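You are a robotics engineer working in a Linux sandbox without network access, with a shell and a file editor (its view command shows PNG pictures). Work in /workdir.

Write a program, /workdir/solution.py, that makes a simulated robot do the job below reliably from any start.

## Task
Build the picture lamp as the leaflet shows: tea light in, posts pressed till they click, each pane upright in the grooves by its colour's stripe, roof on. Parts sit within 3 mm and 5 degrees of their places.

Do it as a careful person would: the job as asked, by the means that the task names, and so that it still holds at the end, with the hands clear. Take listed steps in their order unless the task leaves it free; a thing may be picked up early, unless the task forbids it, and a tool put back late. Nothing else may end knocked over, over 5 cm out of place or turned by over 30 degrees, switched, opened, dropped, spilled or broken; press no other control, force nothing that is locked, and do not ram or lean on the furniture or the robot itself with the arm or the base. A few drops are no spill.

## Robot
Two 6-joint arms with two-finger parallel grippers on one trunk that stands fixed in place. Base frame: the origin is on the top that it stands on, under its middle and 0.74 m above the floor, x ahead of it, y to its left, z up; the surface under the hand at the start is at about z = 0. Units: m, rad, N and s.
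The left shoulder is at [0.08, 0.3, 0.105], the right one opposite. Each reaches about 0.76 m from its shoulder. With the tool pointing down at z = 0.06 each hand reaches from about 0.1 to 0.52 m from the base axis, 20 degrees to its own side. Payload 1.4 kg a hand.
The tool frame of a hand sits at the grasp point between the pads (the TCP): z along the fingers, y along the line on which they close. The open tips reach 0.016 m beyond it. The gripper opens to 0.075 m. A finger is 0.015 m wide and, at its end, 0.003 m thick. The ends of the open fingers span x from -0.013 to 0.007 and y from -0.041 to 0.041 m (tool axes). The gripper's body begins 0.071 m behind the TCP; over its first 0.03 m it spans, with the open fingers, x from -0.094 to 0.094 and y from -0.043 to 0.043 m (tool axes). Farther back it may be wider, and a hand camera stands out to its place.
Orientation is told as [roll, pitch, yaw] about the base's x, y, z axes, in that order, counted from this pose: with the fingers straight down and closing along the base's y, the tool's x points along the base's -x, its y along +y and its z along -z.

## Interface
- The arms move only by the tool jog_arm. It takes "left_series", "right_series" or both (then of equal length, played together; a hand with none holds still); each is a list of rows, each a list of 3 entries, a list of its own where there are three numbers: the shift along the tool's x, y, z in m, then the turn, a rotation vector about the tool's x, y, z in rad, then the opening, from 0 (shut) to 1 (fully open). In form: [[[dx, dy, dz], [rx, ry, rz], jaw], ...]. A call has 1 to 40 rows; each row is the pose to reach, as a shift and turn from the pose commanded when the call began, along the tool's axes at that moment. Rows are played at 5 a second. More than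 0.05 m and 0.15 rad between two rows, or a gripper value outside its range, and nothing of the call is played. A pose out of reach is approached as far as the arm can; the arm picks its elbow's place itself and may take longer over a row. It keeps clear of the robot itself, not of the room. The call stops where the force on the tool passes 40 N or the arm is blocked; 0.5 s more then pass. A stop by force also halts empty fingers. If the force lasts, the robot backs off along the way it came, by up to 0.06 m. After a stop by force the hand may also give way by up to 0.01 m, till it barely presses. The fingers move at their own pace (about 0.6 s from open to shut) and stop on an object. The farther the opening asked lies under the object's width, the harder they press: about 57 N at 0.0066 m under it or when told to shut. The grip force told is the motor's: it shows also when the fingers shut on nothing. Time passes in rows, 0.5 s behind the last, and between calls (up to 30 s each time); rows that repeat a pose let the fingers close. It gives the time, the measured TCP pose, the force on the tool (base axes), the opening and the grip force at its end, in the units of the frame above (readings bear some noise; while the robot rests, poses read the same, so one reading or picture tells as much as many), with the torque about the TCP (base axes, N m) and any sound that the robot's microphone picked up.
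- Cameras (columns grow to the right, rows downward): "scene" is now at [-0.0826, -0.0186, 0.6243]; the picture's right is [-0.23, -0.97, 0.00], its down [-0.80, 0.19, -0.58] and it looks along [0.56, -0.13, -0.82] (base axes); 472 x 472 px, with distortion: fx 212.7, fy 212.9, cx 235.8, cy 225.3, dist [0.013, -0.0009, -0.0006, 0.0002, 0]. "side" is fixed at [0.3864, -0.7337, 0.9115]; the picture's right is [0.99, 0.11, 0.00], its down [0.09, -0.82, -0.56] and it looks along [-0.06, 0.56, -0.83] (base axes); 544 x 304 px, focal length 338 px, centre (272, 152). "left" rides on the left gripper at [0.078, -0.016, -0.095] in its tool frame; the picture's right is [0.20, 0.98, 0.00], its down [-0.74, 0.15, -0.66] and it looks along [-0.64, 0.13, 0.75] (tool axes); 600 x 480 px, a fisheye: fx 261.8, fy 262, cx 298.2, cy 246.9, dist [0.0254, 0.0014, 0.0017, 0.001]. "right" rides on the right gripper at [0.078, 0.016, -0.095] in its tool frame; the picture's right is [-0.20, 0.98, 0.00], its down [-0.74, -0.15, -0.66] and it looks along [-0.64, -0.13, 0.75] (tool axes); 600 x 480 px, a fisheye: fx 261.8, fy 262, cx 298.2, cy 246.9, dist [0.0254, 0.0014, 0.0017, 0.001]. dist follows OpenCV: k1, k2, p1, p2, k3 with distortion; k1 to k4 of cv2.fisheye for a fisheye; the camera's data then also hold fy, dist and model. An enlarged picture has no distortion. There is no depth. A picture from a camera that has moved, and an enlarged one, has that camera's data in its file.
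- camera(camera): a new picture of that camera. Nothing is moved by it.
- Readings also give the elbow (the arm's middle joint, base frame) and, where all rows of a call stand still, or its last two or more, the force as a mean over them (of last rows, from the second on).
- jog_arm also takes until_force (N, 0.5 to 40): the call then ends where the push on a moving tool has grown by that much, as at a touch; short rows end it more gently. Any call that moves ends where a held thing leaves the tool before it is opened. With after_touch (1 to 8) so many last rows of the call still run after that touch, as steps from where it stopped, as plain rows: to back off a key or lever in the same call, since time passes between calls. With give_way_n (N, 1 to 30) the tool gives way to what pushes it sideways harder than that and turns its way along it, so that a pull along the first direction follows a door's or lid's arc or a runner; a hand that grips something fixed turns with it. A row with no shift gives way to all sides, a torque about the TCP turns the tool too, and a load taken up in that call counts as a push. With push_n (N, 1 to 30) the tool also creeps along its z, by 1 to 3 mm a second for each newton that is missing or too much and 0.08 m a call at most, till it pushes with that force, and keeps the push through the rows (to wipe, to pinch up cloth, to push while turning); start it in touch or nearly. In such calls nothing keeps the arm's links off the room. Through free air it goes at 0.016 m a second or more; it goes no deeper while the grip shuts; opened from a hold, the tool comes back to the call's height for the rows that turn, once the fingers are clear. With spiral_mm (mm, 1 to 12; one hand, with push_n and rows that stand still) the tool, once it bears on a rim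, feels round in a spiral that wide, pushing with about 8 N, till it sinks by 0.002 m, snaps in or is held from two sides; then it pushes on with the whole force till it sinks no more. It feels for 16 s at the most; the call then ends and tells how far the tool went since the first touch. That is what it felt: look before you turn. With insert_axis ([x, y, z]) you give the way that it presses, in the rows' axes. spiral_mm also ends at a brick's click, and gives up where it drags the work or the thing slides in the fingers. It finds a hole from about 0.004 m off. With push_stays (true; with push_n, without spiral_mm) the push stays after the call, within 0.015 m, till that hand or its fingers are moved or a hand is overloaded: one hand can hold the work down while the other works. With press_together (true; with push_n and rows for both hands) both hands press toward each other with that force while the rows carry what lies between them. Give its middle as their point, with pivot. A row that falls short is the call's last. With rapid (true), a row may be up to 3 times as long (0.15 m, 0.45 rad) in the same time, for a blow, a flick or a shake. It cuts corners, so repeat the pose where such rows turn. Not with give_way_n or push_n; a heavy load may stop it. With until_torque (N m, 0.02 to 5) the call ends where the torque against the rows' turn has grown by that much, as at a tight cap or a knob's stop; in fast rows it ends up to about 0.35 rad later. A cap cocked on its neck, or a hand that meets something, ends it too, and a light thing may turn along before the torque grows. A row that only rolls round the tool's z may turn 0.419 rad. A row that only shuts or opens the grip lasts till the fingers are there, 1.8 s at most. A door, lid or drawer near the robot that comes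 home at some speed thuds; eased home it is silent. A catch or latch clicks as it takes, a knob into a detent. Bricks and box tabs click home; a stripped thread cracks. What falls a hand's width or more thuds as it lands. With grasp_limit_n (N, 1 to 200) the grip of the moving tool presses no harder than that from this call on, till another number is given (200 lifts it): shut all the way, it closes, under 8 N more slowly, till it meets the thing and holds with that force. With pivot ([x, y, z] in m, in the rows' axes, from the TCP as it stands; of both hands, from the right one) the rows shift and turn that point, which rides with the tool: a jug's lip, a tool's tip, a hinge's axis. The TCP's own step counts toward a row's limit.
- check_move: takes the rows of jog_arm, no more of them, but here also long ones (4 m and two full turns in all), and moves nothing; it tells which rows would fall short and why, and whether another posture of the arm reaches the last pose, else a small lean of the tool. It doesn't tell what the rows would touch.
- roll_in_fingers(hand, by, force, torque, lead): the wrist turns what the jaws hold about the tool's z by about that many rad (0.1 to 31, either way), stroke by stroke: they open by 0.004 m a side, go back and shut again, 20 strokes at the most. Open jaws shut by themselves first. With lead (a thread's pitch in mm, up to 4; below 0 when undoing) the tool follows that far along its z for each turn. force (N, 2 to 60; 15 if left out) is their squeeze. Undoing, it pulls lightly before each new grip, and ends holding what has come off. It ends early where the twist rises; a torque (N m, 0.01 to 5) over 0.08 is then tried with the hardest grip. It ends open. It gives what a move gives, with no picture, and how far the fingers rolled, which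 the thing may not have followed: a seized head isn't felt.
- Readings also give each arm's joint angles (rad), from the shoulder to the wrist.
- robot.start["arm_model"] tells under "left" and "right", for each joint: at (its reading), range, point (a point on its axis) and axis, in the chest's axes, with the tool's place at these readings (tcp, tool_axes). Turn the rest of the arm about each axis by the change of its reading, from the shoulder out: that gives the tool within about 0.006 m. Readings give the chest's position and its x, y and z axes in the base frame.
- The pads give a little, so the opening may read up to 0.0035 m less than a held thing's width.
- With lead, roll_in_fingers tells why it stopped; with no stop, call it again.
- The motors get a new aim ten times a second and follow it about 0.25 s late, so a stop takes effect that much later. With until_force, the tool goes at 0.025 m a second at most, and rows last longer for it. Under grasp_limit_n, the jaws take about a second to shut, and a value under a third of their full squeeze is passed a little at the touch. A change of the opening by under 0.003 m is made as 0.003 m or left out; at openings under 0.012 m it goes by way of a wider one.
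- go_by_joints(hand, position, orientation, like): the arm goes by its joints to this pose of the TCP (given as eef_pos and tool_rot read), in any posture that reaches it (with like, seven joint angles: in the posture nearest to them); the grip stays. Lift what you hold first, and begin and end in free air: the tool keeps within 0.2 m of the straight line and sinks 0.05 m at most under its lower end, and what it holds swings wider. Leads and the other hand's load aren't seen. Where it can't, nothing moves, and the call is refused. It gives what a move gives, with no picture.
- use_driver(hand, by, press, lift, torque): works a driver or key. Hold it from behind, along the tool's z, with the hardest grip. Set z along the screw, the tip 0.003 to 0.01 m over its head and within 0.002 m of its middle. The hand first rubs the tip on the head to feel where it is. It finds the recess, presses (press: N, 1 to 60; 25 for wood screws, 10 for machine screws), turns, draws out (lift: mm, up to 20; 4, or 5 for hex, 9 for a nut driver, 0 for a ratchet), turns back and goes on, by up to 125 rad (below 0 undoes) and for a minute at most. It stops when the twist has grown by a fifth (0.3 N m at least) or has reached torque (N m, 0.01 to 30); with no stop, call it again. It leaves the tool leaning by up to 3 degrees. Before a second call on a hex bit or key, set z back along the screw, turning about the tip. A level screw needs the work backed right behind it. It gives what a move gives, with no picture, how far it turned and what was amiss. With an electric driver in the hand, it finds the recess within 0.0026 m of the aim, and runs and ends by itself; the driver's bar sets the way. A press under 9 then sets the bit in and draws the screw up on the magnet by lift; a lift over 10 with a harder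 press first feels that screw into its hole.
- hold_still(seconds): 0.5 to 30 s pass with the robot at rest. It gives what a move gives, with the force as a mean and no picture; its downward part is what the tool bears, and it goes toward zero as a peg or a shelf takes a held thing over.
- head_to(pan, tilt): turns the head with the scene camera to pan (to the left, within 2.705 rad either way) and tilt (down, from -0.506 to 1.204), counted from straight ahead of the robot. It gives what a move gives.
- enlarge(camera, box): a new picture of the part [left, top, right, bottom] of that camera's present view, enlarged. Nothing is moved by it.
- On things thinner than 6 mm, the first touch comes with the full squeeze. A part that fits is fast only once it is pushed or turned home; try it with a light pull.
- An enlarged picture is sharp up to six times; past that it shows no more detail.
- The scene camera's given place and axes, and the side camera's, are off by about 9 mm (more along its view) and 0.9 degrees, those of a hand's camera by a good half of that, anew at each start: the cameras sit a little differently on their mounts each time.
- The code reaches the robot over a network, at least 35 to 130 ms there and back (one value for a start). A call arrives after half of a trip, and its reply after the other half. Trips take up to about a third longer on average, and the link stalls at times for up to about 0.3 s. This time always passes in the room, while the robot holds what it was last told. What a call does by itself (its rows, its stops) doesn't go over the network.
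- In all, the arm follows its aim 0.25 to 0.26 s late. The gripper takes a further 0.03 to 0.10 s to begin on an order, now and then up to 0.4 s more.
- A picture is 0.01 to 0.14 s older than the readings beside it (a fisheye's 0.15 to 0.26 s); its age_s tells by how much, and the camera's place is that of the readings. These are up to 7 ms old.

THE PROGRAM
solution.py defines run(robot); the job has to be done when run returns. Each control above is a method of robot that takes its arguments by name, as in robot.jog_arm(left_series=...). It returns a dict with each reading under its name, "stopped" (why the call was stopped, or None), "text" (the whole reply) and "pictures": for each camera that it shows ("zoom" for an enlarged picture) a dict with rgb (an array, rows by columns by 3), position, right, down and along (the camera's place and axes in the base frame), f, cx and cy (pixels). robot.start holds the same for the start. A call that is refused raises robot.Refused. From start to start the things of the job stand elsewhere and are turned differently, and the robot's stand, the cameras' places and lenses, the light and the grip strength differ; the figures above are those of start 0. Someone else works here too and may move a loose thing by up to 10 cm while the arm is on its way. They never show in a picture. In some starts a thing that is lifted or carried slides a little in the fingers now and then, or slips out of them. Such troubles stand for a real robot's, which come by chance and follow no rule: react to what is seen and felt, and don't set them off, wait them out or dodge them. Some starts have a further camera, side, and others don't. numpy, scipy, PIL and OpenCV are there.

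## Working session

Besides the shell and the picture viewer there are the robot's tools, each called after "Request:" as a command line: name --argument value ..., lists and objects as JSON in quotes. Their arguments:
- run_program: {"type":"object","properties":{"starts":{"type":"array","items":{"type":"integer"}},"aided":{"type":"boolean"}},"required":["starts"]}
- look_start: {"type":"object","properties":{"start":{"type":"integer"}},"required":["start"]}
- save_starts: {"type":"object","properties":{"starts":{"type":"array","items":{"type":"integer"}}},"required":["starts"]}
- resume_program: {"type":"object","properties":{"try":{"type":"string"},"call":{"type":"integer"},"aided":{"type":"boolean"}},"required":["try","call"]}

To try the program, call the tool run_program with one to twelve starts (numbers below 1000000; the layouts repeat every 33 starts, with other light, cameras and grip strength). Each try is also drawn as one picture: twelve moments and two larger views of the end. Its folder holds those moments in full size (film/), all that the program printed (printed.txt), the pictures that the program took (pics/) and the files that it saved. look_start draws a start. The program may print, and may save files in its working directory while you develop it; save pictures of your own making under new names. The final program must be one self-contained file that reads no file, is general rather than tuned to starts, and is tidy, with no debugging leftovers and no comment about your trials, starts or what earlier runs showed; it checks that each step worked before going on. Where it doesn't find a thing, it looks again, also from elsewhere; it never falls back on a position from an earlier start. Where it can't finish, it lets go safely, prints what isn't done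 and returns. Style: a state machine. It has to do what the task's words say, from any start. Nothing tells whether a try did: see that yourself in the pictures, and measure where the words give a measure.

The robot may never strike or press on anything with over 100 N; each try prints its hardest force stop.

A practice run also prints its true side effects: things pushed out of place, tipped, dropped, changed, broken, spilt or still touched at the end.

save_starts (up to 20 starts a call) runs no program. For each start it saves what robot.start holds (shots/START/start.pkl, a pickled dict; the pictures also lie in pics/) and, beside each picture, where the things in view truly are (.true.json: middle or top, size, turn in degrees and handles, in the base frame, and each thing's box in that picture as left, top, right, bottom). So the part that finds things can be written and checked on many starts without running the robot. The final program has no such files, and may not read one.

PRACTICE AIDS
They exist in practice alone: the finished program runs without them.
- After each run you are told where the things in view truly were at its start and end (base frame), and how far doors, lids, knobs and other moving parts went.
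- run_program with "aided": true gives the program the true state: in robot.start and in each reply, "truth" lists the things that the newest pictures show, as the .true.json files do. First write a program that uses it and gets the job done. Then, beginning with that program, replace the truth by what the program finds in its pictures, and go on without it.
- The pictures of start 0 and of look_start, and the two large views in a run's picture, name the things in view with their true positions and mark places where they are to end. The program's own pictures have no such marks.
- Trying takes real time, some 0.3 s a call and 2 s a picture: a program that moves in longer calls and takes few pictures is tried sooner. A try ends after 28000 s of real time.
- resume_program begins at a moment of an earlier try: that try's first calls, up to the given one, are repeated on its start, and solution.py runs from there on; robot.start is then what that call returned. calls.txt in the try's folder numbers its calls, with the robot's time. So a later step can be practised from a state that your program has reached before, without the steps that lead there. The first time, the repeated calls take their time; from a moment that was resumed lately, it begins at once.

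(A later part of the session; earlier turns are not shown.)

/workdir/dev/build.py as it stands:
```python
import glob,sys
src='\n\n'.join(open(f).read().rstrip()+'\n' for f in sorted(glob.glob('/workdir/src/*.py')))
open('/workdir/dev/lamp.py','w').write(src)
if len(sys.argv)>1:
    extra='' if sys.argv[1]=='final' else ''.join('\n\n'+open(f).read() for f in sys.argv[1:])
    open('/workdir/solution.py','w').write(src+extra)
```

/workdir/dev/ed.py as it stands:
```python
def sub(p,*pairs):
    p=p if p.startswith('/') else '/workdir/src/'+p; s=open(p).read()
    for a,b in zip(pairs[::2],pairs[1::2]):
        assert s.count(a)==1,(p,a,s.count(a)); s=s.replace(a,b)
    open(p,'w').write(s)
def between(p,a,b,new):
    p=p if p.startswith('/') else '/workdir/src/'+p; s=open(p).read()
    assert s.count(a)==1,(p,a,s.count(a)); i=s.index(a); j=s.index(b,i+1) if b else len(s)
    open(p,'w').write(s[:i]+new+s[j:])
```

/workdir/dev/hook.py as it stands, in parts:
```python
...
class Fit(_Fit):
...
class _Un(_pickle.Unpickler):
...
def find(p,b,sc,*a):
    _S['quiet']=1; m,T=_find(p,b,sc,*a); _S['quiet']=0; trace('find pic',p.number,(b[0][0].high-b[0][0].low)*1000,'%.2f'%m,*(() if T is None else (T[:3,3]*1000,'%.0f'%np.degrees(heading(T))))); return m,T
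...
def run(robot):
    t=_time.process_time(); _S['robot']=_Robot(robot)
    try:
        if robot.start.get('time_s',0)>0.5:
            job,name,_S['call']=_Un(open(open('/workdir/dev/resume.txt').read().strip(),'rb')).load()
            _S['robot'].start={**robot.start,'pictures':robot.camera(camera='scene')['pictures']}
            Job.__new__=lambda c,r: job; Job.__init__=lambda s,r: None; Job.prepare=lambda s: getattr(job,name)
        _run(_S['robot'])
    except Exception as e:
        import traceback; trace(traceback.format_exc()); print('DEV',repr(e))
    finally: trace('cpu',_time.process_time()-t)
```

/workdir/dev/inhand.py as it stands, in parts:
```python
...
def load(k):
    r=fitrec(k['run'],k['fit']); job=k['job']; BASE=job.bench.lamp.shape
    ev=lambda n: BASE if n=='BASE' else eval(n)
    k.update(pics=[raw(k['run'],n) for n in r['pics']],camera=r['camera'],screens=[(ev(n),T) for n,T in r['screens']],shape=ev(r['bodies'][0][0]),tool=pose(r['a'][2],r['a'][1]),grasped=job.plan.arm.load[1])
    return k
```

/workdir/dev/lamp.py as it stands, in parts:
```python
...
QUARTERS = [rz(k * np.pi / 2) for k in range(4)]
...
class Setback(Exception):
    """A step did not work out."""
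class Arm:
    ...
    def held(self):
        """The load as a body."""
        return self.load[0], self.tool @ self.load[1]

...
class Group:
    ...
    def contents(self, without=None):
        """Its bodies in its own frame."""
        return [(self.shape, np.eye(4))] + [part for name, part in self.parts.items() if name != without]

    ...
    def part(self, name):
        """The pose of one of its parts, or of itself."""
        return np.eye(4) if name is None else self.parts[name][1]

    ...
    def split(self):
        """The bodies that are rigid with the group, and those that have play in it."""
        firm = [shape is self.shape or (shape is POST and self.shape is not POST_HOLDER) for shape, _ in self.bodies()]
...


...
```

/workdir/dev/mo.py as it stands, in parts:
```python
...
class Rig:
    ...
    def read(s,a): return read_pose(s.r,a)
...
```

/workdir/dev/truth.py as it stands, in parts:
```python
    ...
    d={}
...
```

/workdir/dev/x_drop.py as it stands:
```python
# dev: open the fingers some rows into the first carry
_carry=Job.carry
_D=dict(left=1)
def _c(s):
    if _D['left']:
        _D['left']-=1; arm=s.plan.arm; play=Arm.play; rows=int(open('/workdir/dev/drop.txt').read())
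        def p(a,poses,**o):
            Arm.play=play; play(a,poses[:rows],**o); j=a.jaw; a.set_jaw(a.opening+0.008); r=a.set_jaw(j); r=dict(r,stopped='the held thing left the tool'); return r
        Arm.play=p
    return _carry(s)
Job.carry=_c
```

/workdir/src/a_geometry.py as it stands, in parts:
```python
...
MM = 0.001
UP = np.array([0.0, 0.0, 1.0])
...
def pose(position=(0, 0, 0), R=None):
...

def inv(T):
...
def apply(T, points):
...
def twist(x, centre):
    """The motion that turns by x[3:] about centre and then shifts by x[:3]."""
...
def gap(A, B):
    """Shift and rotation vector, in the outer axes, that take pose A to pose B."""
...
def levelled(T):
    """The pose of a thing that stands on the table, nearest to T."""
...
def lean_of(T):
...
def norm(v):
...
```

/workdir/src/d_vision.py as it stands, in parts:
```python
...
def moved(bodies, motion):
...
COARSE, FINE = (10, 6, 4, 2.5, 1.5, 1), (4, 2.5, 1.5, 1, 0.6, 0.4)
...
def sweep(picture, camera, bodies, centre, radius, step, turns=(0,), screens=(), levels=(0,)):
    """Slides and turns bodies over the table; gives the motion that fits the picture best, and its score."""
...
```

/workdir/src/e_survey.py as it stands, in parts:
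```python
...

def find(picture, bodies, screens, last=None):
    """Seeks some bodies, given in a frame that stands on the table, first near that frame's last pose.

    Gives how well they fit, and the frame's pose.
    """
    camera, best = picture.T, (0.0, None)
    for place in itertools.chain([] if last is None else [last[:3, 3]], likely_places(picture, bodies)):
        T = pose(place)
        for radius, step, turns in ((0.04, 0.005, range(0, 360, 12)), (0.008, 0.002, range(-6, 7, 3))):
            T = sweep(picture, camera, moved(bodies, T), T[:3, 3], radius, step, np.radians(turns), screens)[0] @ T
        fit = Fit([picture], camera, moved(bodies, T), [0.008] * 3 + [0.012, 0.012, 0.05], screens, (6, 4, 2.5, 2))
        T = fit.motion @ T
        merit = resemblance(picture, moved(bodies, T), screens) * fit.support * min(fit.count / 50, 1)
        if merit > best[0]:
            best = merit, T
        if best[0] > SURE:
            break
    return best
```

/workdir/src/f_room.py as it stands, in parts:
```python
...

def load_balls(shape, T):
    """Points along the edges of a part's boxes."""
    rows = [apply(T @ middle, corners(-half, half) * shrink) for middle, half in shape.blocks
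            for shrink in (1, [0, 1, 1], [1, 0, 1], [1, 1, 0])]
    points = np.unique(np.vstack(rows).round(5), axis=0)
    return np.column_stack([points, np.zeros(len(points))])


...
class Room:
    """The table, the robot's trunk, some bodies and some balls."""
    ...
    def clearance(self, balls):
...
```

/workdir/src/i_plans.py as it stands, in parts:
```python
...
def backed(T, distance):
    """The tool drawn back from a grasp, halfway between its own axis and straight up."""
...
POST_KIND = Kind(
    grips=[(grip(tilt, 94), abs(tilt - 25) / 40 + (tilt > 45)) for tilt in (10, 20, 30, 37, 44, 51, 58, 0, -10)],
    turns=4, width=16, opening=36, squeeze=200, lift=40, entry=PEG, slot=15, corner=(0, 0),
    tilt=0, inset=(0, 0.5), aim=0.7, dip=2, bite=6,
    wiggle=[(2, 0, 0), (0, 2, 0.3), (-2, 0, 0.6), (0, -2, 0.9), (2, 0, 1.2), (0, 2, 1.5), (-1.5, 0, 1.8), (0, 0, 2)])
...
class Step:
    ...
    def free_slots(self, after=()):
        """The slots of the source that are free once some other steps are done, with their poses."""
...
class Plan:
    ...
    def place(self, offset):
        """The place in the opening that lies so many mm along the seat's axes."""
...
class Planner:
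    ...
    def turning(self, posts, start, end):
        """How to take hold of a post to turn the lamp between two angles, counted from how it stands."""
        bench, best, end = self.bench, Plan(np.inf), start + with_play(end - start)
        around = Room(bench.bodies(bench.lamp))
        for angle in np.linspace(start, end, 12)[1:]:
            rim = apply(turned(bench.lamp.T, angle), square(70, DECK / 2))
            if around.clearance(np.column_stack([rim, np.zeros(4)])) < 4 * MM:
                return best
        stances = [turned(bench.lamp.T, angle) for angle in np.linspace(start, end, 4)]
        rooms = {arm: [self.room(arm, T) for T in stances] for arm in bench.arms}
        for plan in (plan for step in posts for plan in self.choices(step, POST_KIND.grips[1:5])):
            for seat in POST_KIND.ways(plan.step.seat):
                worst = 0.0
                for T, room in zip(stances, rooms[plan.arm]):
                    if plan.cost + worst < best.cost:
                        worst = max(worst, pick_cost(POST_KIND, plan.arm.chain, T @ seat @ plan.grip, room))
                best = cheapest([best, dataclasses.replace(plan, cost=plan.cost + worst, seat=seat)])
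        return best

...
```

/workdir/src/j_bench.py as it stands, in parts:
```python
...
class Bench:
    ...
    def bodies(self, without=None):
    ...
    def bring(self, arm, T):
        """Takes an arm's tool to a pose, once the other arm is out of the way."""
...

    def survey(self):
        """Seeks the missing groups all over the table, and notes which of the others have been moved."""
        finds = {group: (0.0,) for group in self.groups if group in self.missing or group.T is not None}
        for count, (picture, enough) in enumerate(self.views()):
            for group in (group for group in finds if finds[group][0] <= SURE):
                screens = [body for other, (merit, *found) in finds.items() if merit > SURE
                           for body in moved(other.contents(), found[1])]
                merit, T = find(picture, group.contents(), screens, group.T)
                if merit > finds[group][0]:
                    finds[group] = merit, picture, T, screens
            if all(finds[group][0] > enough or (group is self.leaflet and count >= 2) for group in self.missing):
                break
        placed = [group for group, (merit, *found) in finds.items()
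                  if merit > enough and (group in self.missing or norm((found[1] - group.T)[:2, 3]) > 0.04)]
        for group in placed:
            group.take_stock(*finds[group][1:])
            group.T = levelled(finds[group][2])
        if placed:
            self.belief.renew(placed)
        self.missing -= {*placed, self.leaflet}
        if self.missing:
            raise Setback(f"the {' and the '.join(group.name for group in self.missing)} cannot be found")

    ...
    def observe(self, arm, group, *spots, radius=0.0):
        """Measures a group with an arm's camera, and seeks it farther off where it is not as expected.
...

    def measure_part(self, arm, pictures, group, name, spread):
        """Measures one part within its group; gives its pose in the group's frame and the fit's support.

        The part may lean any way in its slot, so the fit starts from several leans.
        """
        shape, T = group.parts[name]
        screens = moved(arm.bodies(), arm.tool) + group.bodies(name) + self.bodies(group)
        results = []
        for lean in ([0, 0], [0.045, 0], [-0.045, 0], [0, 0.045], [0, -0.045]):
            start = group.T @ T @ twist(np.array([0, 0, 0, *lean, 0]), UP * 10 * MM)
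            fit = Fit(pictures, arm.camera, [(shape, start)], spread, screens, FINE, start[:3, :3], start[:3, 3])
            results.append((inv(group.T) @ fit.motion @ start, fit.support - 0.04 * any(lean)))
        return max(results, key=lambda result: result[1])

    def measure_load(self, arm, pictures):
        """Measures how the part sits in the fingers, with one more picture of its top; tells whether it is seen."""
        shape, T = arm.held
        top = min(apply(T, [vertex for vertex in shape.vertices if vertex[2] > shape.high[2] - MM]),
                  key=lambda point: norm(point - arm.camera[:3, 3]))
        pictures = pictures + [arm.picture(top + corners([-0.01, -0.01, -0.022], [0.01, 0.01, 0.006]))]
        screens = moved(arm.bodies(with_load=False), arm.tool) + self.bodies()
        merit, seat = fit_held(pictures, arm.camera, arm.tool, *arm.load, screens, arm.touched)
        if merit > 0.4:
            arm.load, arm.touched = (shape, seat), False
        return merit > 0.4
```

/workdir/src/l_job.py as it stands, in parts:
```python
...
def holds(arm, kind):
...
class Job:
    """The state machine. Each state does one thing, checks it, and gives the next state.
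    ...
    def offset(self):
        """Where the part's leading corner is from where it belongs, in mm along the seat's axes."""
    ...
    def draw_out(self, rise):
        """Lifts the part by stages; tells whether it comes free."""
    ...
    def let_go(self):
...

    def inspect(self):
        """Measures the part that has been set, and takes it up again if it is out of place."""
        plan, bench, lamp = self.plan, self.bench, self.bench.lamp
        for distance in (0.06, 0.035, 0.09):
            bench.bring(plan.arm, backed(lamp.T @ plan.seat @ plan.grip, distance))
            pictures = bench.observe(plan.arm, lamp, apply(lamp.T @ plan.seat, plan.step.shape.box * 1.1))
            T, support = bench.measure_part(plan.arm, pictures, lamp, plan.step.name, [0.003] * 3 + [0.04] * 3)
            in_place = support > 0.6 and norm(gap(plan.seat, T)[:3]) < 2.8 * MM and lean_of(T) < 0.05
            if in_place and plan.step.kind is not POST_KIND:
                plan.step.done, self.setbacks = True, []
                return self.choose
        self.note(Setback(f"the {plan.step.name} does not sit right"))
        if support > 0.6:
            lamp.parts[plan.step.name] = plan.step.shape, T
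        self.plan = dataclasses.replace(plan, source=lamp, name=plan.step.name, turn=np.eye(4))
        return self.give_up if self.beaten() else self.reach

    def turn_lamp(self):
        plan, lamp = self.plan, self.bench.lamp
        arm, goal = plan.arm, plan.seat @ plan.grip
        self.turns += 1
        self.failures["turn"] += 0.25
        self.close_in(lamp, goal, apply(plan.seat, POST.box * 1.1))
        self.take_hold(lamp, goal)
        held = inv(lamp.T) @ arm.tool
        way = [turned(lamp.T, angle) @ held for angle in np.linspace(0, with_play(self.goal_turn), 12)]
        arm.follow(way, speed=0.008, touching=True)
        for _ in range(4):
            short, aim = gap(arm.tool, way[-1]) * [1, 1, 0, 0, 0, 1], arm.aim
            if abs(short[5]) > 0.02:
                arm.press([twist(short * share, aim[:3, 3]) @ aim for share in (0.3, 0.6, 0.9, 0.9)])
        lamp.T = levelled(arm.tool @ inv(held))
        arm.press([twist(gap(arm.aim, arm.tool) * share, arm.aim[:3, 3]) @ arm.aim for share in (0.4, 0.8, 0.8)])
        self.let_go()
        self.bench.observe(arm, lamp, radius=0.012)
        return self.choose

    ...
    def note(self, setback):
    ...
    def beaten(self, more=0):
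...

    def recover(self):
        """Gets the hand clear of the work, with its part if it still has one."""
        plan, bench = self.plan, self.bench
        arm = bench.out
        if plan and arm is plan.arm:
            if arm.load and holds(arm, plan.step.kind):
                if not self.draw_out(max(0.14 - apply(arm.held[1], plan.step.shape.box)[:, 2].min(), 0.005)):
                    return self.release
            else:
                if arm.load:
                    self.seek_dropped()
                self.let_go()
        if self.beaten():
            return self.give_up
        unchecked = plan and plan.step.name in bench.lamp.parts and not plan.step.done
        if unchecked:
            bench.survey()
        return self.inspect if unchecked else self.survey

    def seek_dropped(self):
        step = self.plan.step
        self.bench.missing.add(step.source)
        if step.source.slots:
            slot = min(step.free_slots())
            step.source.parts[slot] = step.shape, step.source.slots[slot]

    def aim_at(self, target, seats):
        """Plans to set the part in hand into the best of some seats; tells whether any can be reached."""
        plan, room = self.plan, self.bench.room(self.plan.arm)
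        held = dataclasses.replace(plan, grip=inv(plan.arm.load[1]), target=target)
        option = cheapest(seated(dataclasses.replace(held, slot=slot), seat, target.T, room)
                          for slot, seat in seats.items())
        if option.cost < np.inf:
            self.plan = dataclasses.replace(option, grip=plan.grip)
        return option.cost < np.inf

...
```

```bash
cd /workdir && grep -E "find pic.*\[189" runs/038_start255/trace.txt | cut -c1-120; echo; grep -E "find pic.*\[189|SETBACK|post holder" runs/041_start255/trace.txt | cut -c1-150 | head -40
```

```text
   16 c013 find pic 3 [189.6  59.6  29.8] 0.41 [143.6 547.6   9.1] 75
   26 c020 find pic 4 [189.6  59.6  29.8] 0.61 [147.3 548.    7.9] 75

  249 c236 !! SETBACK Setback('the left arm fell short: the held thing left the tool')
  258 c246 find pic 1 [189.6  59.6  29.8] 0.22 [143.8 548.    9.5] 75
  266 c253 find pic 2 [189.6  59.6  29.8] 0.32 [147.1 548.    8.9] 75
  273 c260 find pic 3 [189.6  59.6  29.8] 0.35 [406.7   1.7   2. ] 11
  282 c262 find pic 4 [189.6  59.6  29.8] 0.27 [395.8 -42.    4.6] -42
  291 c264 find pic 5 [189.6  59.6  29.8] 0.18 [152.1 481.4 -13.4] 95
  300 c266 find pic 6 [189.6  59.6  29.8] 0.38 [430.9 244.9   6.5] -17
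  314 c269 find pic 7 [189.6  59.6  29.8] 0.11 [ 284.4 -907.9   -2.9] -70
  323 c271 find pic 8 [189.6  59.6  29.8] 0.21 [820.7 460.4  -2.1] 51
  331 c273 find pic 9 [189.6  59.6  29.8] 0.40 [327.2 222.4  -0.8] 75
  339 c280 find pic 10 [189.6  59.6  29.8] 0.22 [143.7 547.8   9.7] 75
  352 c283 !! SETBACK Setback('the post holder is not where it was')
  361 c293 find pic 12 [189.6  59.6  29.8] 0.21 [143.2 546.9  10.9] 75
  369 c300 find pic 13 [189.6  59.6  29.8] 0.34 [146.9 547.3   9.6] 75
  376 c307 find pic 14 [189.6  59.6  29.8] 0.26 [356.8 229.1  -3. ] 103
  385 c309 find pic 15 [189.6  59.6  29.8] 0.19 [ 344.2 -902.6   -1.6] -86
  393 c311 find pic 16 [189.6  59.6  29.8] 0.24 [397.1  33.2   0.2] -43
  402 c313 find pic 17 [189.6  59.6  29.8] 0.32 [334.  204.5   2.7] -105
  416 c316 find pic 18 [189.6  59.6  29.8] 0.12 [ 185.6 -842.3   -1.3] -8
  424 c318 find pic 19 [189.6  59.6  29.8] 0.24 [790.2 421.7  -2.8] 48
  433 c320 find pic 20 [189.6  59.6  29.8] 0.38 [347.9 211.6   0.2] 56
  441 c327 find pic 21 [189.6  59.6  29.8] 0.22 [143.4 547.4  10.5] 75
  441 c327 !! SETBACK Setback('the post holder cannot be found')
  452 c335 find pic 22 [189.6  59.6  29.8] 0.22 [143.5 547.7  10.3] 75
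  460 c342 find pic 23 [189.6  59.6  29.8] 0.34 [147.1 547.9   9.1] 75
  467 c349 find pic 24 [189.6  59.6  29.8] 0.35 [409.5   2.    3.7] 11
  476 c351 find pic 25 [189.6  59.6  29.8] 0.31 [321.   99.9  -1.2] -55
  485 c353 find pic 26 [189.6  59.6  29.8] 0.24 [402.7  30.9  -3.1] -38
  494 c355 find pic 27 [189.6  59.6  29.8] 0.32 [333.1 204.5   0.4] -105
  508 c358 find pic 28 [189.6  59.6  29.8] 0.13 [ 183.8 -836.2    1.4] -9
  517 c360 find pic 29 [189.6  59.6  29.8] 0.19 [810.7 442.4   0.7] 51
  526 c362 find pic 30 [189.6  59.6  29.8] 0.38 [331.9 214.9   1.6] 69
  534 c369 find pic 31 [189.6  59.6  29.8] 0.22 [143.5 547.3  10.4] 75
  534 c369 !! SETBACK Setback('the post holder cannot be found')
  544 c377 find pic 32 [189.6  59.6  29.8] 0.22 [143.6 547.7  10. ] 75
  553 c384 find pic 33 [189.6  59.6  29.8] 0.34 [147.1 548.    9. ] 75
  561 c391 find pic 34 [189.6  59.6  29.8] 0.30 [410.9  -5.    2.9] 5
  570 c393 find pic 35 [189.6  59.6  29.8] 0.30 [321.5 100.3  -2.1] -54
  580 c395 find pic 36 [189.6  59.6  29.8] 0.24 [380.3  38.6   2.9] 127
  589 c397 find pic 37 [189.6  59.6  29.8] 0.32 [330.4 205.4   0.2] -106
```

View /workdir/runs/041_start255/film.png

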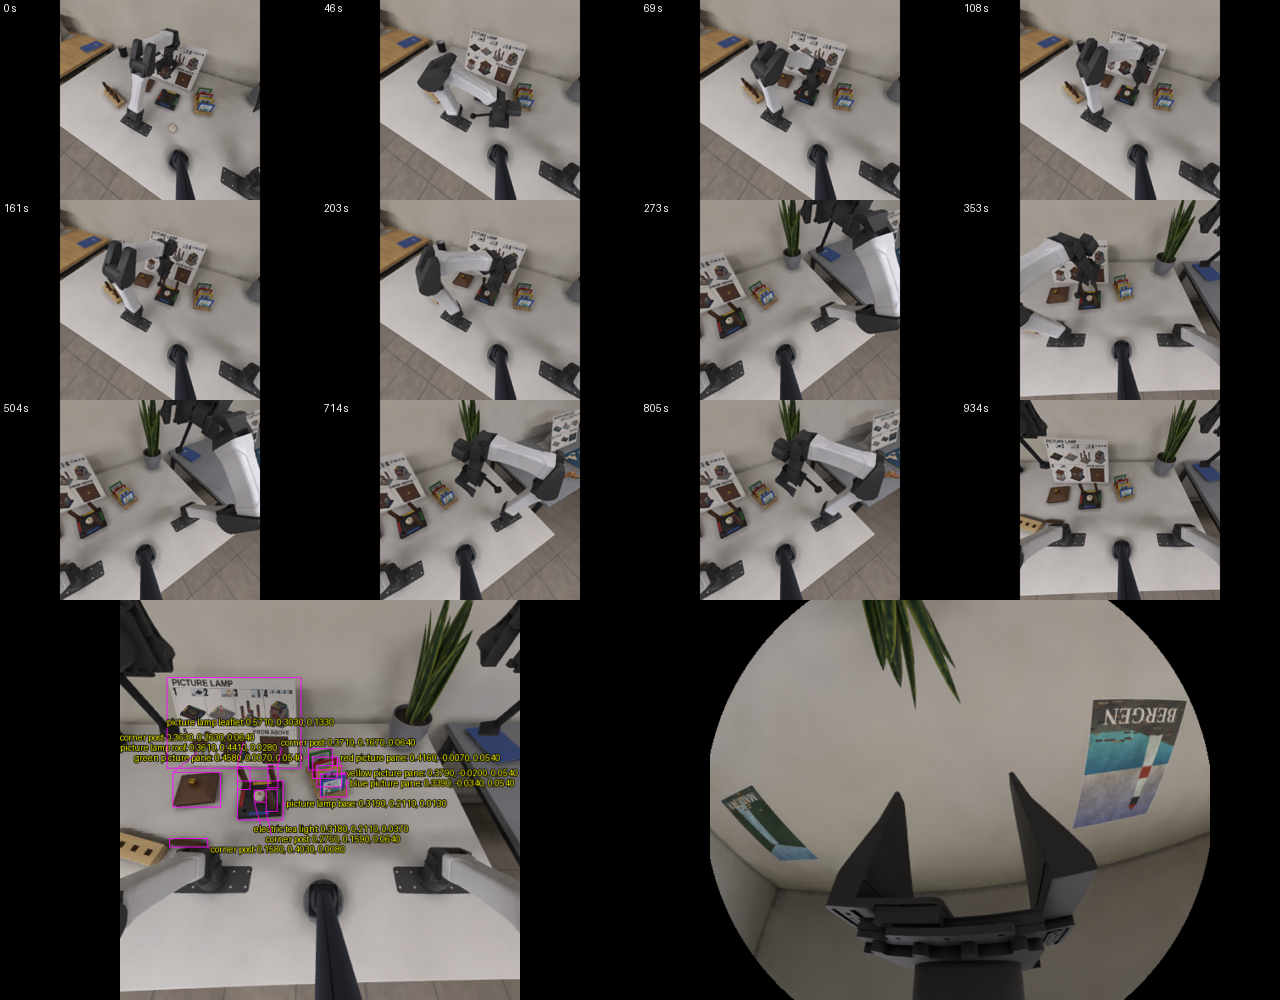

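```bash
cd /workdir && cat dev/survey_test.py; for r in 032 033 035 038; do for d in runs/${r}_*; do awk -v n=$(basename $d) '/== choose/{exit} /find pic/{gsub(/[\[\]]/," "); k=int($6); if($9>m[k]) m[k]=$9; pics[$5]=1} END{s=""; for(k in m) if(m[k]<0.62) s=s" "k":"m[k]; print n, length(pics), s}' $d/trace.txt; done; done | awk 'NF>2 || $2>1' | tr '\n' ';'
```

```text
exec(open('/workdir/dev/cp.py').read()); exec(open('/workdir/dev/truth.py').read()); import time
class R: start=pickle.load(open('/workdir/shots/0/start.pkl','rb'))
_f=find; M=[]
def find(*a): r=_f(*a); M.append('%02.0f'%(r[0]*100)); return r
for r in sorted(glob.glob('/workdir/runs/028_*')):
    s=int(r.split('start')[1]); g,_=truth_groups(saved_truth(s%33)); d=pickle.load(open(r+'/views.pkl','rb')); b=Bench(R); t=time.time(); M.clear()
    b.views=lambda: ((Picture(x,table_colour(x['rgb'])),e) for x,e in zip((stitched(v[2]) for v in d['views']),(SURE,SURE,.48)))
    b.survey()
    if 'leaflet' in g: g['leaflet']=g['leaflet']@pose([.126,-.063,0])
    E={k:inv(T)@getattr(b,k).T for k,T in g.items()}; q=round(heading(E['lamp'])/1.571)%4; fl=-1 if abs(heading(E['panes']))>2 else 1
    print(s,*['%.0f/%.0f'%(norm(e[:2,3])*1000,(np.degrees(heading(e))+45)%90-45) for e in E.values()],list(np.roll([c for c in b.lamp.shape.materials if c in PANE_COLOURS],q))==[BLUE,GREEN,YELLOW,RED],[b.panes.parts[k][0] for k in range(4)][::fl]==[PANES[c] for c in (BLUE,YELLOW,RED,GREEN)],*M,'%.0fs'%(time.time()-t),flush=True)
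032_start174 1  109:0.58;032_start180 1  109:0.61;032_start182 1  109:0.60;032_start183 3  109:0.55;033_start186 1  109:0.55;033_start190 3  109:0.52;033_start194 1  109:0.61;033_start195 1  109:0.58;035_start198 1  38:0.61;035_start200 2  102:0.61;035_start206 3  109:0.55;035_start209 1  109:0.61;035_start216 3  109:0.51;035_start219 1  109:0.59 132:0.60 140:0.58;035_start227 1  109:0.60;035_start228 1  109:0.59;038_start231 1  109:0.56;038_start232 1  109:0.61;038_start239 3  109:0.55;038_start245 1  109:0.56;038_start252 1  109:0.59;038_start255 2  189:0.61;038_start260 1  109:0.60;038_start261 1  109:0.57;
```

```bash
cd /workdir && cat > /tmp/e.py <<'EOF'
exec(open('/workdir/dev/ed.py').read())
sub('e_survey.py','def find(picture, bodies, screens, last=None):','def find(picture, bodies, screens, last, credence):',
'''    Gives how well they fit, and the frame's pose.
''','''    Gives how well they fit, weighed by the credence of that pose, and the frame's pose.
''','* fit.support * min(fit.count / 50, 1)\n','* fit.support * min(fit.count / 50, 1) * credence(T)\n')
sub('j_bench.py','find(picture, group.contents(), screens, group.T)','find(picture, group.contents(), screens, group.T, functools.partial(self.credence, group))',
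'''    def survey(self):
''','''    def credence(self, group, T):
        """A group is likeliest to be where it last stood, and cannot be inside another."""
        if group.T is not None and norm((T - group.T)[:2, 3]) < 0.02:
            return 1.4
        others = Room([body for other in self.groups if other.T is not None and other not in {group, *self.missing}
                       for body in other.bodies()])
        core = apply(levelled(T), group.shape.faces[:, :3] * [0.6, 0.6, 0] + UP * 0.01)
        return float(others.clearance(specks(core)) > -0.005)

    def survey(self):
''')
sub('f_room.py','''def load_balls(shape, T):''','''def specks(points):
    """Points as balls of no size."""
    return np.column_stack([points, np.zeros(len(points))])


def load_balls(shape, T):''','''    points = np.unique(np.vstack(rows).round(5), axis=0)
    return np.column_stack([points, np.zeros(len(points))])
''','''    return specks(np.unique(np.vstack(rows).round(5), axis=0))
''')
sub('i_plans.py','around.clearance(np.column_stack([rim, np.zeros(4)]))','around.clearance(specks(rim))')
between('l_job.py','    def inspect(self):','    def turn_lamp','''    def inspect(self):
        """Measures the part that has been set, and takes it up again if it is out of place."""
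        plan, step, bench, lamp = self.plan, self.plan.step, self.bench, self.bench.lamp
        sightings = []
        for distance in (0.06, 0.035, 0.09):
            bench.bring(plan.arm, backed(lamp.T @ plan.seat @ plan.grip, distance))
            pictures = bench.observe(plan.arm, lamp, apply(lamp.T @ plan.seat, step.shape.box * 1.1))
            T, support = bench.measure_part(plan.arm, pictures, lamp, step.name, [0.003] * 3 + [0.04] * 3)
            in_place = support > 0.6 and norm(gap(plan.seat, T)[:3]) < 2.8 * MM and lean_of(T) < 0.05
            if in_place and step.kind is not POST_KIND:
                step.done, self.setbacks = True, []
                return self.choose
            sightings.append((T, support))
        T, support = max(sightings, key=lambda sighting: sighting[1])
        if support < 0.4:
            del lamp.parts[step.name]
            self.seek_dropped()
            raise Setback(f"the {step.name} is not seen in its place")
        self.note(Setback(f"the {step.name} does not sit right"))
        if support > 0.6:
            lamp.parts[step.name] = step.shape, T
        self.plan = dataclasses.replace(plan, source=lamp, name=step.name, turn=np.eye(4))
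        return self.give_up if self.beaten() else self.reach

''')
between('l_job.py','    def recover(self):','    def aim_at','''    def recover(self):
        """Gets the hand clear of the work, with its part if it still has one.

        A part that has slipped out right over its seat has probably dropped into it.
        """
        plan, bench = self.plan, self.bench
        arm = bench.out
        if plan and arm is plan.arm:
            if arm.load is None:
                self.let_go()
            elif holds(arm, plan.step.kind):
                if not self.draw_out(max(0.14 - apply(arm.held[1], plan.step.shape.box)[:, 2].min(), 0.005)):
                    return self.release
            elif norm(self.offset()[:2]) < 15 and self.offset()[2] < plan.entry + 50:
                return self.release
            else:
                self.seek_dropped()
                self.let_go()
        if self.beaten():
            return self.give_up
        unchecked = plan and plan.step.name in bench.lamp.parts and not plan.step.done
        if unchecked:
            bench.survey()
        return self.inspect if unchecked else self.survey

    def seek_dropped(self):
        """Has a dropped part sought where it can be taken from: on the table, or back in its holder."""
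        step, free = self.plan.step, self.plan.step.free_slots()
        self.bench.missing.add(step.source)
        if free:
            step.source.parts[min(free)] = step.shape, free[min(free)]

''')
sub('/workdir/dev/x_drop.py',"_carry=Job.carry\n","_st,_rows=open('/workdir/dev/drop.txt').read().split()\n_carry=getattr(Job,_st)\n","rows=int(open('/workdir/dev/drop.txt').read())","rows=int(_rows)","Job.carry=_c","setattr(Job,_st,_c)")
EOF
python3 /tmp/e.py; python3 dev/build.py dev/hook.py dev/x_drop.py; python3 dev/survey_test.py | cut -c1-130; ls runs/038_start255/cp | grep -E "line_up|enter" | tr '\n' ' '
```

```text
33 3/1 7/11 2/0 7/1 3/1 4/-0 True True 77 64 59 77 61 76 4s
35 11/0 12/-1 15/0 10/0 20/0 16/-0 True True 78 63 67 74 71 74 4s
38 9/1 9/-2 10/0 13/1 10/0 14/-1 True True 78 65 72 80 73 74 4s
41 14/-1 17/-11 14/-1 12/-1 18/-0 10/-1 True True 80 74 54 80 79 72 52 57 12s
49 8/-0 6/16 6/-1 10/-0 3/-1 18/-1 True True 80 76 56 80 59 73 4s
53 6/1 8/44 5/-0 8/1 5/0 6/-0 True True 84 73 72 80 81 73 4s
55 22/0 18/44 21/-0 21/-0 19/-0 34/-1 True True 79 74 70 80 78 74 4s
57 14/-0 13/35 14/0 13/0 11/0 8/0 True True 84 43 63 70 82 82 65 10s
63 15/-1 17/-1 18/-1 11/-0 21/-1 True True 84 74 59 81 81 76 4s
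65 5/-0 5/-5 3/-0 4/0 5/1 9/-1 True True 79 66 68 79 70 82 4s
0036_line_up.pkl 0044_enter.pkl 0081_line_up.pkl 0097_enter.pkl 0134_line_up.pkl 0150_enter.pkl 0187_line_up.pkl 0199_enter.pkl 0237_line_up.pkl 0249_enter.pkl 0290_line_up.pkl 0302_enter.pkl 0349_line_up.pkl 0361_enter.pkl 0409_line_up.pkl 0421_enter.pkl 0471_line_up.pkl 0487_enter.pkl 0534_line_up.pkl 0542_enter.pkl 
```

```bash
cd /workdir && cat >> dev/x_drop.py <<'EOF'
_ch=Job.choose
def _c2(s): return s.finish if s.plan and s.plan.step.done else _ch(s)
Job.choose=_c2
EOF
python3 dev/build.py dev/hook.py dev/x_drop.py; echo line_up 20 > dev/drop.txt; cat >> dev/hook.py <<'EOF'
EOF
python3 - <<'EOF'
s=open('/workdir/dev/hook.py').read()
s=s.replace("job,name,_S['call']=_Un(open(open('/workdir/dev/resume.txt').read().strip(),'rb')).load()","_l=open('/workdir/dev/resume.txt').read().split(); open('/workdir/dev/resume.txt','w').write('\\n'.join(_l[1:] or _l))\n            job,name,_S['call']=_Un(open(_l[0],'rb')).load()")
open('/workdir/dev/hook.py','w').write(s)
EOF
python3 dev/build.py dev/hook.py dev/x_drop.py; for n in 0036 0237 0471 0534; do echo /workdir/runs/038_start255/cp/${n}_line_up.pkl; done > dev/resume.txt
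```

```text
(no output)
```

Request:
resume_program --try "038_start255" --call 36

```text
start 255: the program ran to its end; ended at 68 s after 10 calls; force stops 0; side effects: none; picture: runs/042_start255/film.png
truly, at the start (base frame, m): picture lamp base middle [0.319, 0.211, 0.013], turned -175.0 degrees; electric tea light middle [0.141, 0.092, 0.018], turned -80.0 degrees; red picture pane middle [0.416, -0.007, 0.054], turned -71.0 degrees; blue picture pane middle [0.339, -0.034, 0.054], turned -71.0 degrees; green picture pane middle [0.458, 0.007, 0.054], turned -71.0 degrees; yellow picture pane middle [0.379, -0.02, 0.054], turned -71.0 degrees; picture lamp roof middle [0.361, 0.441, 0.028], turned 8.0 degrees; corner post middle [0.16, 0.62, 0.06], turned -105.0 degrees; corner post middle [0.148, 0.576, 0.06], turned -105.0 degrees; corner post middle [0.137, 0.532, 0.06], turned -105.0 degrees; corner post middle [0.125, 0.489, 0.06], turned -105.0 degrees; picture lamp leaflet middle [0.571, 0.303, 0.133], turned -91.0 degrees; snake plant middle [0.624, -0.346, 0.25], turned -69.0 degrees; pane holder middle [0.397, -0.014, 0.012], turned -71.0 degrees; post holder middle [0.143, 0.554, 0.015], turned -105.0 degrees
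truly, at the end (base frame, m): picture lamp base middle [0.319, 0.211, 0.013], turned -175.0 degrees; electric tea light middle [0.319, 0.212, 0.037], turned -44.0 degrees; red picture pane middle [0.416, -0.007, 0.054], turned -71.0 degrees; blue picture pane middle [0.339, -0.034, 0.054], turned -71.0 degrees; green picture pane middle [0.458, 0.007, 0.054], turned -71.0 degrees; yellow picture pane middle [0.379, -0.02, 0.054], turned -71.0 degrees; picture lamp roof middle [0.361, 0.441, 0.028], turned 8.0 degrees; corner post middle [0.16, 0.62, 0.06], turned -105.0 degrees; corner post middle [0.148, 0.576, 0.06], turned -105.0 degrees; corner post middle [0.137, 0.532, 0.06], turned -105.0 degrees; corner post middle [0.125, 0.489, 0.06], turned -105.0 degrees; picture lamp leaflet middle [0.571, 0.303, 0.133], turned -91.0 degrees
DEV c39 the left arm fell short: the held thing left the tool
DEV IndexError('list index out of range')
```

Request:
resume_program --try "038_start255" --call 237

```text
start 255: the program ran to its end; ended at 370 s after 96 calls; force stops 0; side effects: none; picture: runs/043_start255/film.png
truly, at the start (base frame, m): picture lamp base middle [0.319, 0.211, 0.013], turned -175.0 degrees; electric tea light middle [0.141, 0.092, 0.018], turned -80.0 degrees; red picture pane middle [0.416, -0.007, 0.054], turned -71.0 degrees; blue picture pane middle [0.339, -0.034, 0.054], turned -71.0 degrees; green picture pane middle [0.458, 0.007, 0.054], turned -71.0 degrees; yellow picture pane middle [0.379, -0.02, 0.054], turned -71.0 degrees; picture lamp roof middle [0.361, 0.441, 0.028], turned 8.0 degrees; corner post middle [0.16, 0.62, 0.06], turned -105.0 degrees; corner post middle [0.148, 0.576, 0.06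], turned -105.0 degrees; corner post middle [0.137, 0.532, 0.06], turned -105.0 degrees; corner post middle [0.125, 0.489, 0.06], turned -105.0 degrees; picture lamp leaflet middle [0.571, 0.303, 0.133], turned -91.0 degrees; snake plant middle [0.624, -0.346, 0.25], turned -69.0 degrees; pane holder middle [0.397, -0.014, 0.012], turned -71.0 degrees; post holder middle [0.143, 0.554, 0.015], turned -105.0 degrees
truly, at the end (base frame, m): picture lamp base middle [0.319, 0.211, 0.013], turned -175.0 degrees; electric tea light middle [0.318, 0.211, 0.037], turned -34.0 degrees; red picture pane middle [0.416, -0.007, 0.054], turned -71.0 degrees; blue picture pane middle [0.339, -0.034, 0.054], turned -71.0 degrees; green picture pane middle [0.458, 0.007, 0.054], turned -71.0 degrees; yellow picture pane middle [0.379, -0.02, 0.054], turned -71.0 degrees; picture lamp roof middle [0.361, 0.441, 0.028], turned 8.0 degrees; corner post middle [0.371, 0.167, 0.064], turned -177.0 degrees; corner post middle [0.275, 0.159, 0.064], turned -175.0 degrees; corner post middle [0.363, 0.263, 0.064], turned -175.0 degrees; corner post middle [0.306, 0.258, 0.052], turned -176.0 degrees; picture lamp leaflet middle [0.571, 0.303, 0.133], turned -91.0 degrees
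DEV c240 the left arm fell short: the held thing left the tool
DEV c251 the post 3 does not sit right
DEV c258 the fingers have missed the post 3
DEV c277 the post 3 does not sit right
DEV c285 the fingers have missed the post 3
DEV c304 the post 3 does not sit right
DEV c312 the fingers have missed the post 3
DEV c331 the post 3 does not sit right
Not done: post 3, green pane, yellow pane, red pane, blue pane, roof; the left arm fell short: the held thing left the tool.
```

Request:
resume_program --try "038_start255" --call 471

```text
start 255: the program ran to its end; ended at 478 s after 10 calls; force stops 0; side effects: none; picture: runs/044_start255/film.png
truly, at the start (base frame, m): picture lamp base middle [0.319, 0.211, 0.013], turned -175.0 degrees; electric tea light middle [0.141, 0.092, 0.018], turned -80.0 degrees; red picture pane middle [0.416, -0.007, 0.054], turned -71.0 degrees; blue picture pane middle [0.339, -0.034, 0.054], turned -71.0 degrees; green picture pane middle [0.458, 0.007, 0.054], turned -71.0 degrees; yellow picture pane middle [0.379, -0.02, 0.054], turned -71.0 degrees; picture lamp roof middle [0.361, 0.441, 0.028], turned 8.0 degrees; corner post middle [0.16, 0.62, 0.06], turned -105.0 degrees; corner post middle [0.148, 0.576, 0.06], turned -105.0 degrees; corner post middle [0.137, 0.532, 0.06], turned -105.0 degrees; corner post middle [0.125, 0.489, 0.06], turned -105.0 degrees; picture lamp leaflet middle [0.571, 0.303, 0.133], turned -91.0 degrees; snake plant middle [0.624, -0.346, 0.25], turned -69.0 degrees; pane holder middle [0.397, -0.014, 0.012], turned -71.0 degrees; post holder middle [0.143, 0.554, 0.015], turned -105.0 degrees
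truly, at the end (base frame, m): picture lamp base middle [0.319, 0.211, 0.013], turned -175.0 degrees; electric tea light middle [0.318, 0.211, 0.037], turned -34.0 degrees; red picture pane middle [0.315, 0.258, 0.068], turned 5.0 degrees; blue picture pane middle [0.271, 0.207, 0.068], turned -85.0 degrees; green picture pane middle [0.323, 0.163, 0.068], turned 5.0 degrees; yellow picture pane middle [0.367, 0.215, 0.068], turned -85.0 degrees; picture lamp roof middle [0.361, 0.441, 0.028], turned 8.0 degrees; corner post middle [0.371, 0.167, 0.064], turned -177.0 degrees; corner post middle [0.275, 0.159, 0.064], turned -175.0 degrees; corner post middle [0.363, 0.263, 0.064], turned -175.0 degrees; corner post middle [0.267, 0.255, 0.064], turned -175.0 degrees; picture lamp leaflet middle [0.571, 0.303, 0.133], turned -91.0 degrees
DEV c474 the left arm fell short: the held thing left the tool
DEV IndexError('list index out of range')
```

Request:
resume_program --try "038_start255" --call 534

```text
start 255: the program ran to its end; ended at 1490 s after 207 calls; force stops 0; side effects: none; picture: runs/045_start255/film.png
truly, at the start (base frame, m): picture lamp base middle [0.319, 0.211, 0.013], turned -175.0 degrees; electric tea light middle [0.141, 0.092, 0.018], turned -80.0 degrees; red picture pane middle [0.416, -0.007, 0.054], turned -71.0 degrees; blue picture pane middle [0.339, -0.034, 0.054], turned -71.0 degrees; green picture pane middle [0.458, 0.007, 0.054], turned -71.0 degrees; yellow picture pane middle [0.379, -0.02, 0.054], turned -71.0 degrees; picture lamp roof middle [0.361, 0.441, 0.028], turned 8.0 degrees; corner post middle [0.16, 0.62, 0.06], turned -105.0 degrees; corner post middle [0.148, 0.576, 0.06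], turned -105.0 degrees; corner post middle [0.137, 0.532, 0.06], turned -105.0 degrees; corner post middle [0.125, 0.489, 0.06], turned -105.0 degrees; picture lamp leaflet middle [0.571, 0.303, 0.133], turned -91.0 degrees; snake plant middle [0.624, -0.346, 0.25], turned -69.0 degrees; pane holder middle [0.397, -0.014, 0.012], turned -71.0 degrees; post holder middle [0.143, 0.554, 0.015], turned -105.0 degrees
truly, at the end (base frame, m): picture lamp base middle [0.319, 0.211, 0.013], turned -175.0 degrees; red picture pane middle [0.315, 0.258, 0.068], turned 5.0 degrees; blue picture pane middle [0.271, 0.207, 0.068], turned -85.0 degrees; green picture pane middle [0.323, 0.163, 0.068], turned 5.0 degrees; yellow picture pane middle [0.367, 0.215, 0.068], turned -85.0 degrees; picture lamp roof middle [0.301, 0.209, 0.142], turned 3.0 degrees; corner post middle [0.371, 0.167, 0.064], turned -177.0 degrees; corner post middle [0.275, 0.159, 0.064], turned -175.0 degrees; corner post middle [0.363, 0.263, 0.064], turned -175.0 degrees; corner post middle [0.267, 0.255, 0.064], turned -175.0 degrees; picture lamp leaflet middle [0.571, 0.303, 0.133], turned -91.0 degrees
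DEV c537 the left arm fell short: the held thing left the tool
DEV c548 the roof does not sit right
DEV c556 the fingers have missed the roof
DEV c575 the roof is not seen in its place
DEV c619 the roof cannot be found
DEV c649 the base is not where it was
DEV c694 the base is not where it was
DEV c739 the base is not where it was
Not done: roof; the left arm fell short: the held thing left the tool.
```

```bash
cd /workdir && tail -22 runs/042_start255/trace.txt | cut -c1-160; grep -E "part base" runs/04[35]_start255/trace.txt | cut -c1-140 | head -20
```

```text
   62 c041 == inspect
   64 c044    fit 1 sup 0.95/440 [ -0.2   0.0  -0.1 |  0.1 -0.1 -0.2] sd [0.1 0.  0.1] match 0.96
   64 c044    kf left base chi 0.6 off [-0.2  0.2 -0.1  0.9 -3.5  1.3] slop [  0.6  -0.4   1.3 | -0.2 -0.3 -0.2] at [321.  208.3] -84.5
   64 c044    fit 2 sup 0.82/258 [ -0.5   0.8   0.3 | -0.0  0.0  0.2] sd [0.2 0.1 0.2] match 0.84
   64 c044    fit 3 sup 0.82/258 [ -0.7   0.4   0.3 | -2.3  1.1  0.2] sd [0.2 0.1 0.2] match 0.84
   64 c044    fit 4 sup 0.82/258 [ -0.3   1.2   0.3 |  2.3 -1.0  0.2] sd [0.2 0.1 0.2] match 0.84
   64 c044    fit 5 sup 0.82/258 [ -0.1   0.6   0.3 | -1.1 -2.3  0.1] sd [0.2 0.1 0.2] match 0.84
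   64 c044    fit 6 sup 0.84/250 [ -0.9   1.0   0.3 |  1.0  2.3  0.2] sd [0.2 0.1 0.2] match 0.86
   64 c044 part base tea light 0.82 [ -0.8  -0.4   0.3 | -0.0  0.0  0.2]
   64 c044 == finish
   68 c045 Traceback (most recent call last):
  File "solution.py", line 2290, in run
    _run(_S['robot'])
    ~~~~^^^^^^^^^^^^^
  File "solution.py", line 2173, in run
    state = state()
  File "solution.py", line 2165, in report
    print(f"Not done: {', '.join(left)}; {self.setbacks[0]}." if left else "The lamp is built.")
                                          ~~~~~~~~~~~~~^^^
IndexError: list index out of range

   68 c045 cpu 0.703941199
runs/043_start255/trace.txt:  260 c245 part base post 3 0.61 [ -0.8   3.3  -2.9 | -1.5  1.3  1.3]
runs/043_start255/trace.txt:  263 c248 part base post 3 0.56 [ -0.5   2.1  -1.3 | -1.6  1.7  1.0]
runs/043_start255/trace.txt:  268 c251 part base post 3 0.54 [ -0.5   1.9   3.3 | -0.1  1.0  0.9]
runs/043_start255/trace.txt:  274 c256 part base post 3 0.52 [ -0.8   0.0  -0.0 | -0.5  2.2  1.0]
runs/043_start255/trace.txt:  295 c271 part base post 3 0.60 [ -1.1   2.1  -0.5 |  0.0  1.2  1.1]
runs/043_start255/trace.txt:  298 c274 part base post 3 0.57 [ -1.7   2.1  -2.1 | -0.2  1.7  1.5]
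runs/043_start255/trace.txt:  300 c277 part base post 3 0.70 [ -1.1   2.0  -4.4 | -1.9  0.4  0.9]
runs/043_start255/trace.txt:  306 c282 part base post 3 0.55 [ -1.4   0.0  -0.1 |  0.2  2.1  1.0]
runs/043_start255/trace.txt:  327 c298 part base post 3 0.68 [  0.9   0.8  -0.9 | -0.4 -1.5 -0.7]
runs/043_start255/trace.txt:  330 c301 part base post 3 0.66 [  0.6  -0.1  -0.6 | -0.3 -0.6 -0.1]
runs/043_start255/trace.txt:  333 c304 part base post 3 0.71 [  1.4   0.8  -0.8 |  0.0 -2.3 -1.1]
runs/043_start255/trace.txt:  339 c309 part base post 3 0.58 [ -1.4   0.2  -0.0 | -1.1  1.9  1.4]
runs/043_start255/trace.txt:  360 c325 part base post 3 0.66 [  0.9   0.9  -3.5 | -3.3 -1.7 -0.4]
runs/043_start255/trace.txt:  363 c328 part base post 3 0.62 [  0.5  -0.0  -1.0 | -3.7 -0.8 -0.1]
runs/043_start255/trace.txt:  366 c331 part base post 3 0.70 [  1.5  -0.2   0.2 | -0.5 -2.0 -1.3]
runs/045_start255/trace.txt:  526 c542 part base roof 0.47 [  0.2  -1.1   1.8 |  1.3 -1.0  0.1]
runs/045_start255/trace.txt:  528 c545 part base roof 0.43 [ -0.1  -2.7   2.7 |  2.6 -1.0  0.4]
runs/045_start255/trace.txt:  531 c548 part base roof 0.45 [  0.3  -0.6   1.3 |  0.1 -1.2 -0.0]
runs/045_start255/trace.txt:  536 c553 part base roof 0.42 [  0.9  -0.6   0.1 | -0.5 -2.3 -0.8]
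runs/045_start255/trace.txt:  556 c569 part base roof 0.36 [  0.5  -0.6   2.0 |  2.0  0.1 -1.8]
```

```bash
cd /workdir && cat runs/03[2358]_*/trace.txt | grep " part " | sed 's/.* part //; s/\[.*//; s/\(red\|blue\|green\|yellow\) //; s/holder [0-9]/holder/' | awk '{v=$NF; $NF=""; a[$0]=a[$0]" "v} END{for(k in a) print k":"a[k]}' | while IFS=: read k v; do echo "$k: n=$(echo $v | wc -w) $(echo $v | tr ' ' '\n' | sort -n | head -14 | tr '\n' ' ')"; done
```

```text
pane holder : n=172 0.60 0.63 0.63 0.65 0.65 0.66 0.66 0.70 0.70 0.71 0.71 0.73 0.73 0.74 
base tea light : n=43 0.70 0.73 0.77 0.77 0.79 0.80 0.80 0.81 0.82 0.82 0.83 0.83 0.87 0.87 
base roof : n=40 0.81 0.82 0.82 0.83 0.84 0.84 0.84 0.84 0.85 0.85 0.86 0.86 0.86 0.87 
base pane : n=167 0.77 0.81 0.81 0.82 0.83 0.83 0.85 0.86 0.87 0.88 0.89 0.90 0.91 0.91 
post holder : n=172 0.56 0.57 0.62 0.64 0.64 0.67 0.67 0.67 0.68 0.69 0.69 0.69 0.69 0.69 
```

```bash
cd /workdir && cat > /tmp/e.py <<'EOF'
exec(open('/workdir/dev/ed.py').read())
between('j_bench.py','    def measure_part(self','    def measure_load','''    def measure_part(self, arm, pictures, group, name, spread, radius=0.0):
        """Measures one part within its group; gives its pose in the group's frame and the fit's support.

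        The part may lean any way in its slot, or lie anywhere within a radius, so the fit has several starts.
        """
        shape, T = group.parts[name][0], group.T @ group.part(name)
        screens = moved(arm.bodies(), arm.tool) + group.bodies(name) + self.bodies(group)
        starts = [T] + [T @ twist(np.append(np.zeros(3), R[0] * 0.045), UP * 10 * MM) for R in QUARTERS]
        if radius:
            starts.append(sweep(pictures[0], arm.camera, [(shape, T)], T[:3, 3], radius, 0.002,
                                np.linspace(-0.3, 0.3, 13), screens, (0, 0.004, 0.008))[0] @ T)
        results = []
        for start in starts:
            fit = Fit(pictures, arm.camera, [(shape, start)], spread, screens, FINE, start[:3, :3], start[:3, 3])
            results.append((inv(group.T) @ fit.motion @ start, fit.support - 0.04 * (start is not T)))
        return max(results, key=lambda result: result[1])

''')
sub('l_job.py','for distance in (0.06, 0.035, 0.09):','for distance, radius in ((0.06, 0.0), (0.035, 0.03), (0.09, 0.03)):','[0.003] * 3 + [0.04] * 3)','[0.003] * 3 + [0.04] * 3, radius)',
'''        if support < 0.4:
            del lamp''','''        if support < 0.5:
            del lamp''',
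'''        print(f"Not done: {', '.join(left)}; {self.setbacks[0]}." if left else "The lamp is built.")''',
'''        reasons = "; ".join(dict.fromkeys(map(str, self.setbacks)))
        print(f"Not done: {', '.join(left)} ({reasons})." if left else "The lamp is built.")''')
EOF
python3 /tmp/e.py; python3 dev/build.py dev/hook.py dev/x_drop.py; cat dev/resume.txt
```

```text
/workdir/runs/038_start255/cp/0534_line_up.pkl
```

Request:
resume_program --try "038_start255" --call 534

```text
start 255: the program ran to its end; ended at 584 s after 67 calls; force stops 0; side effects: none; picture: runs/046_start255/film.png
truly, at the start (base frame, m): picture lamp base middle [0.319, 0.211, 0.013], turned -175.0 degrees; electric tea light middle [0.141, 0.092, 0.018], turned -80.0 degrees; red picture pane middle [0.416, -0.007, 0.054], turned -71.0 degrees; blue picture pane middle [0.339, -0.034, 0.054], turned -71.0 degrees; green picture pane middle [0.458, 0.007, 0.054], turned -71.0 degrees; yellow picture pane middle [0.379, -0.02, 0.054], turned -71.0 degrees; picture lamp roof middle [0.361, 0.441, 0.028], turned 8.0 degrees; corner post middle [0.16, 0.62, 0.06], turned -105.0 degrees; corner post middle [0.148, 0.576, 0.06], turned -105.0 degrees; corner post middle [0.137, 0.532, 0.06], turned -105.0 degrees; corner post middle [0.125, 0.489, 0.06], turned -105.0 degrees; picture lamp leaflet middle [0.571, 0.303, 0.133], turned -91.0 degrees; snake plant middle [0.624, -0.346, 0.25], turned -69.0 degrees; pane holder middle [0.397, -0.014, 0.012], turned -71.0 degrees; post holder middle [0.143, 0.554, 0.015], turned -105.0 degrees
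truly, at the end (base frame, m): picture lamp base middle [0.319, 0.211, 0.013], turned -175.0 degrees; red picture pane middle [0.315, 0.258, 0.068], turned 5.0 degrees; blue picture pane middle [0.271, 0.207, 0.068], turned -85.0 degrees; green picture pane middle [0.323, 0.163, 0.068], turned 5.0 degrees; yellow picture pane middle [0.367, 0.215, 0.068], turned -85.0 degrees; picture lamp roof middle [0.319, 0.21, 0.138], turned 5.0 degrees; corner post middle [0.371, 0.167, 0.064], turned -177.0 degrees; corner post middle [0.275, 0.159, 0.064], turned -175.0 degrees; corner post middle [0.267, 0.255, 0.064], turned -175.0 degrees; picture lamp leaflet middle [0.571, 0.303, 0.133], turned -91.0 degrees
DEV c537 the left arm fell short: the held thing left the tool
DEV c548 the roof does not sit right
The lamp is built.
```

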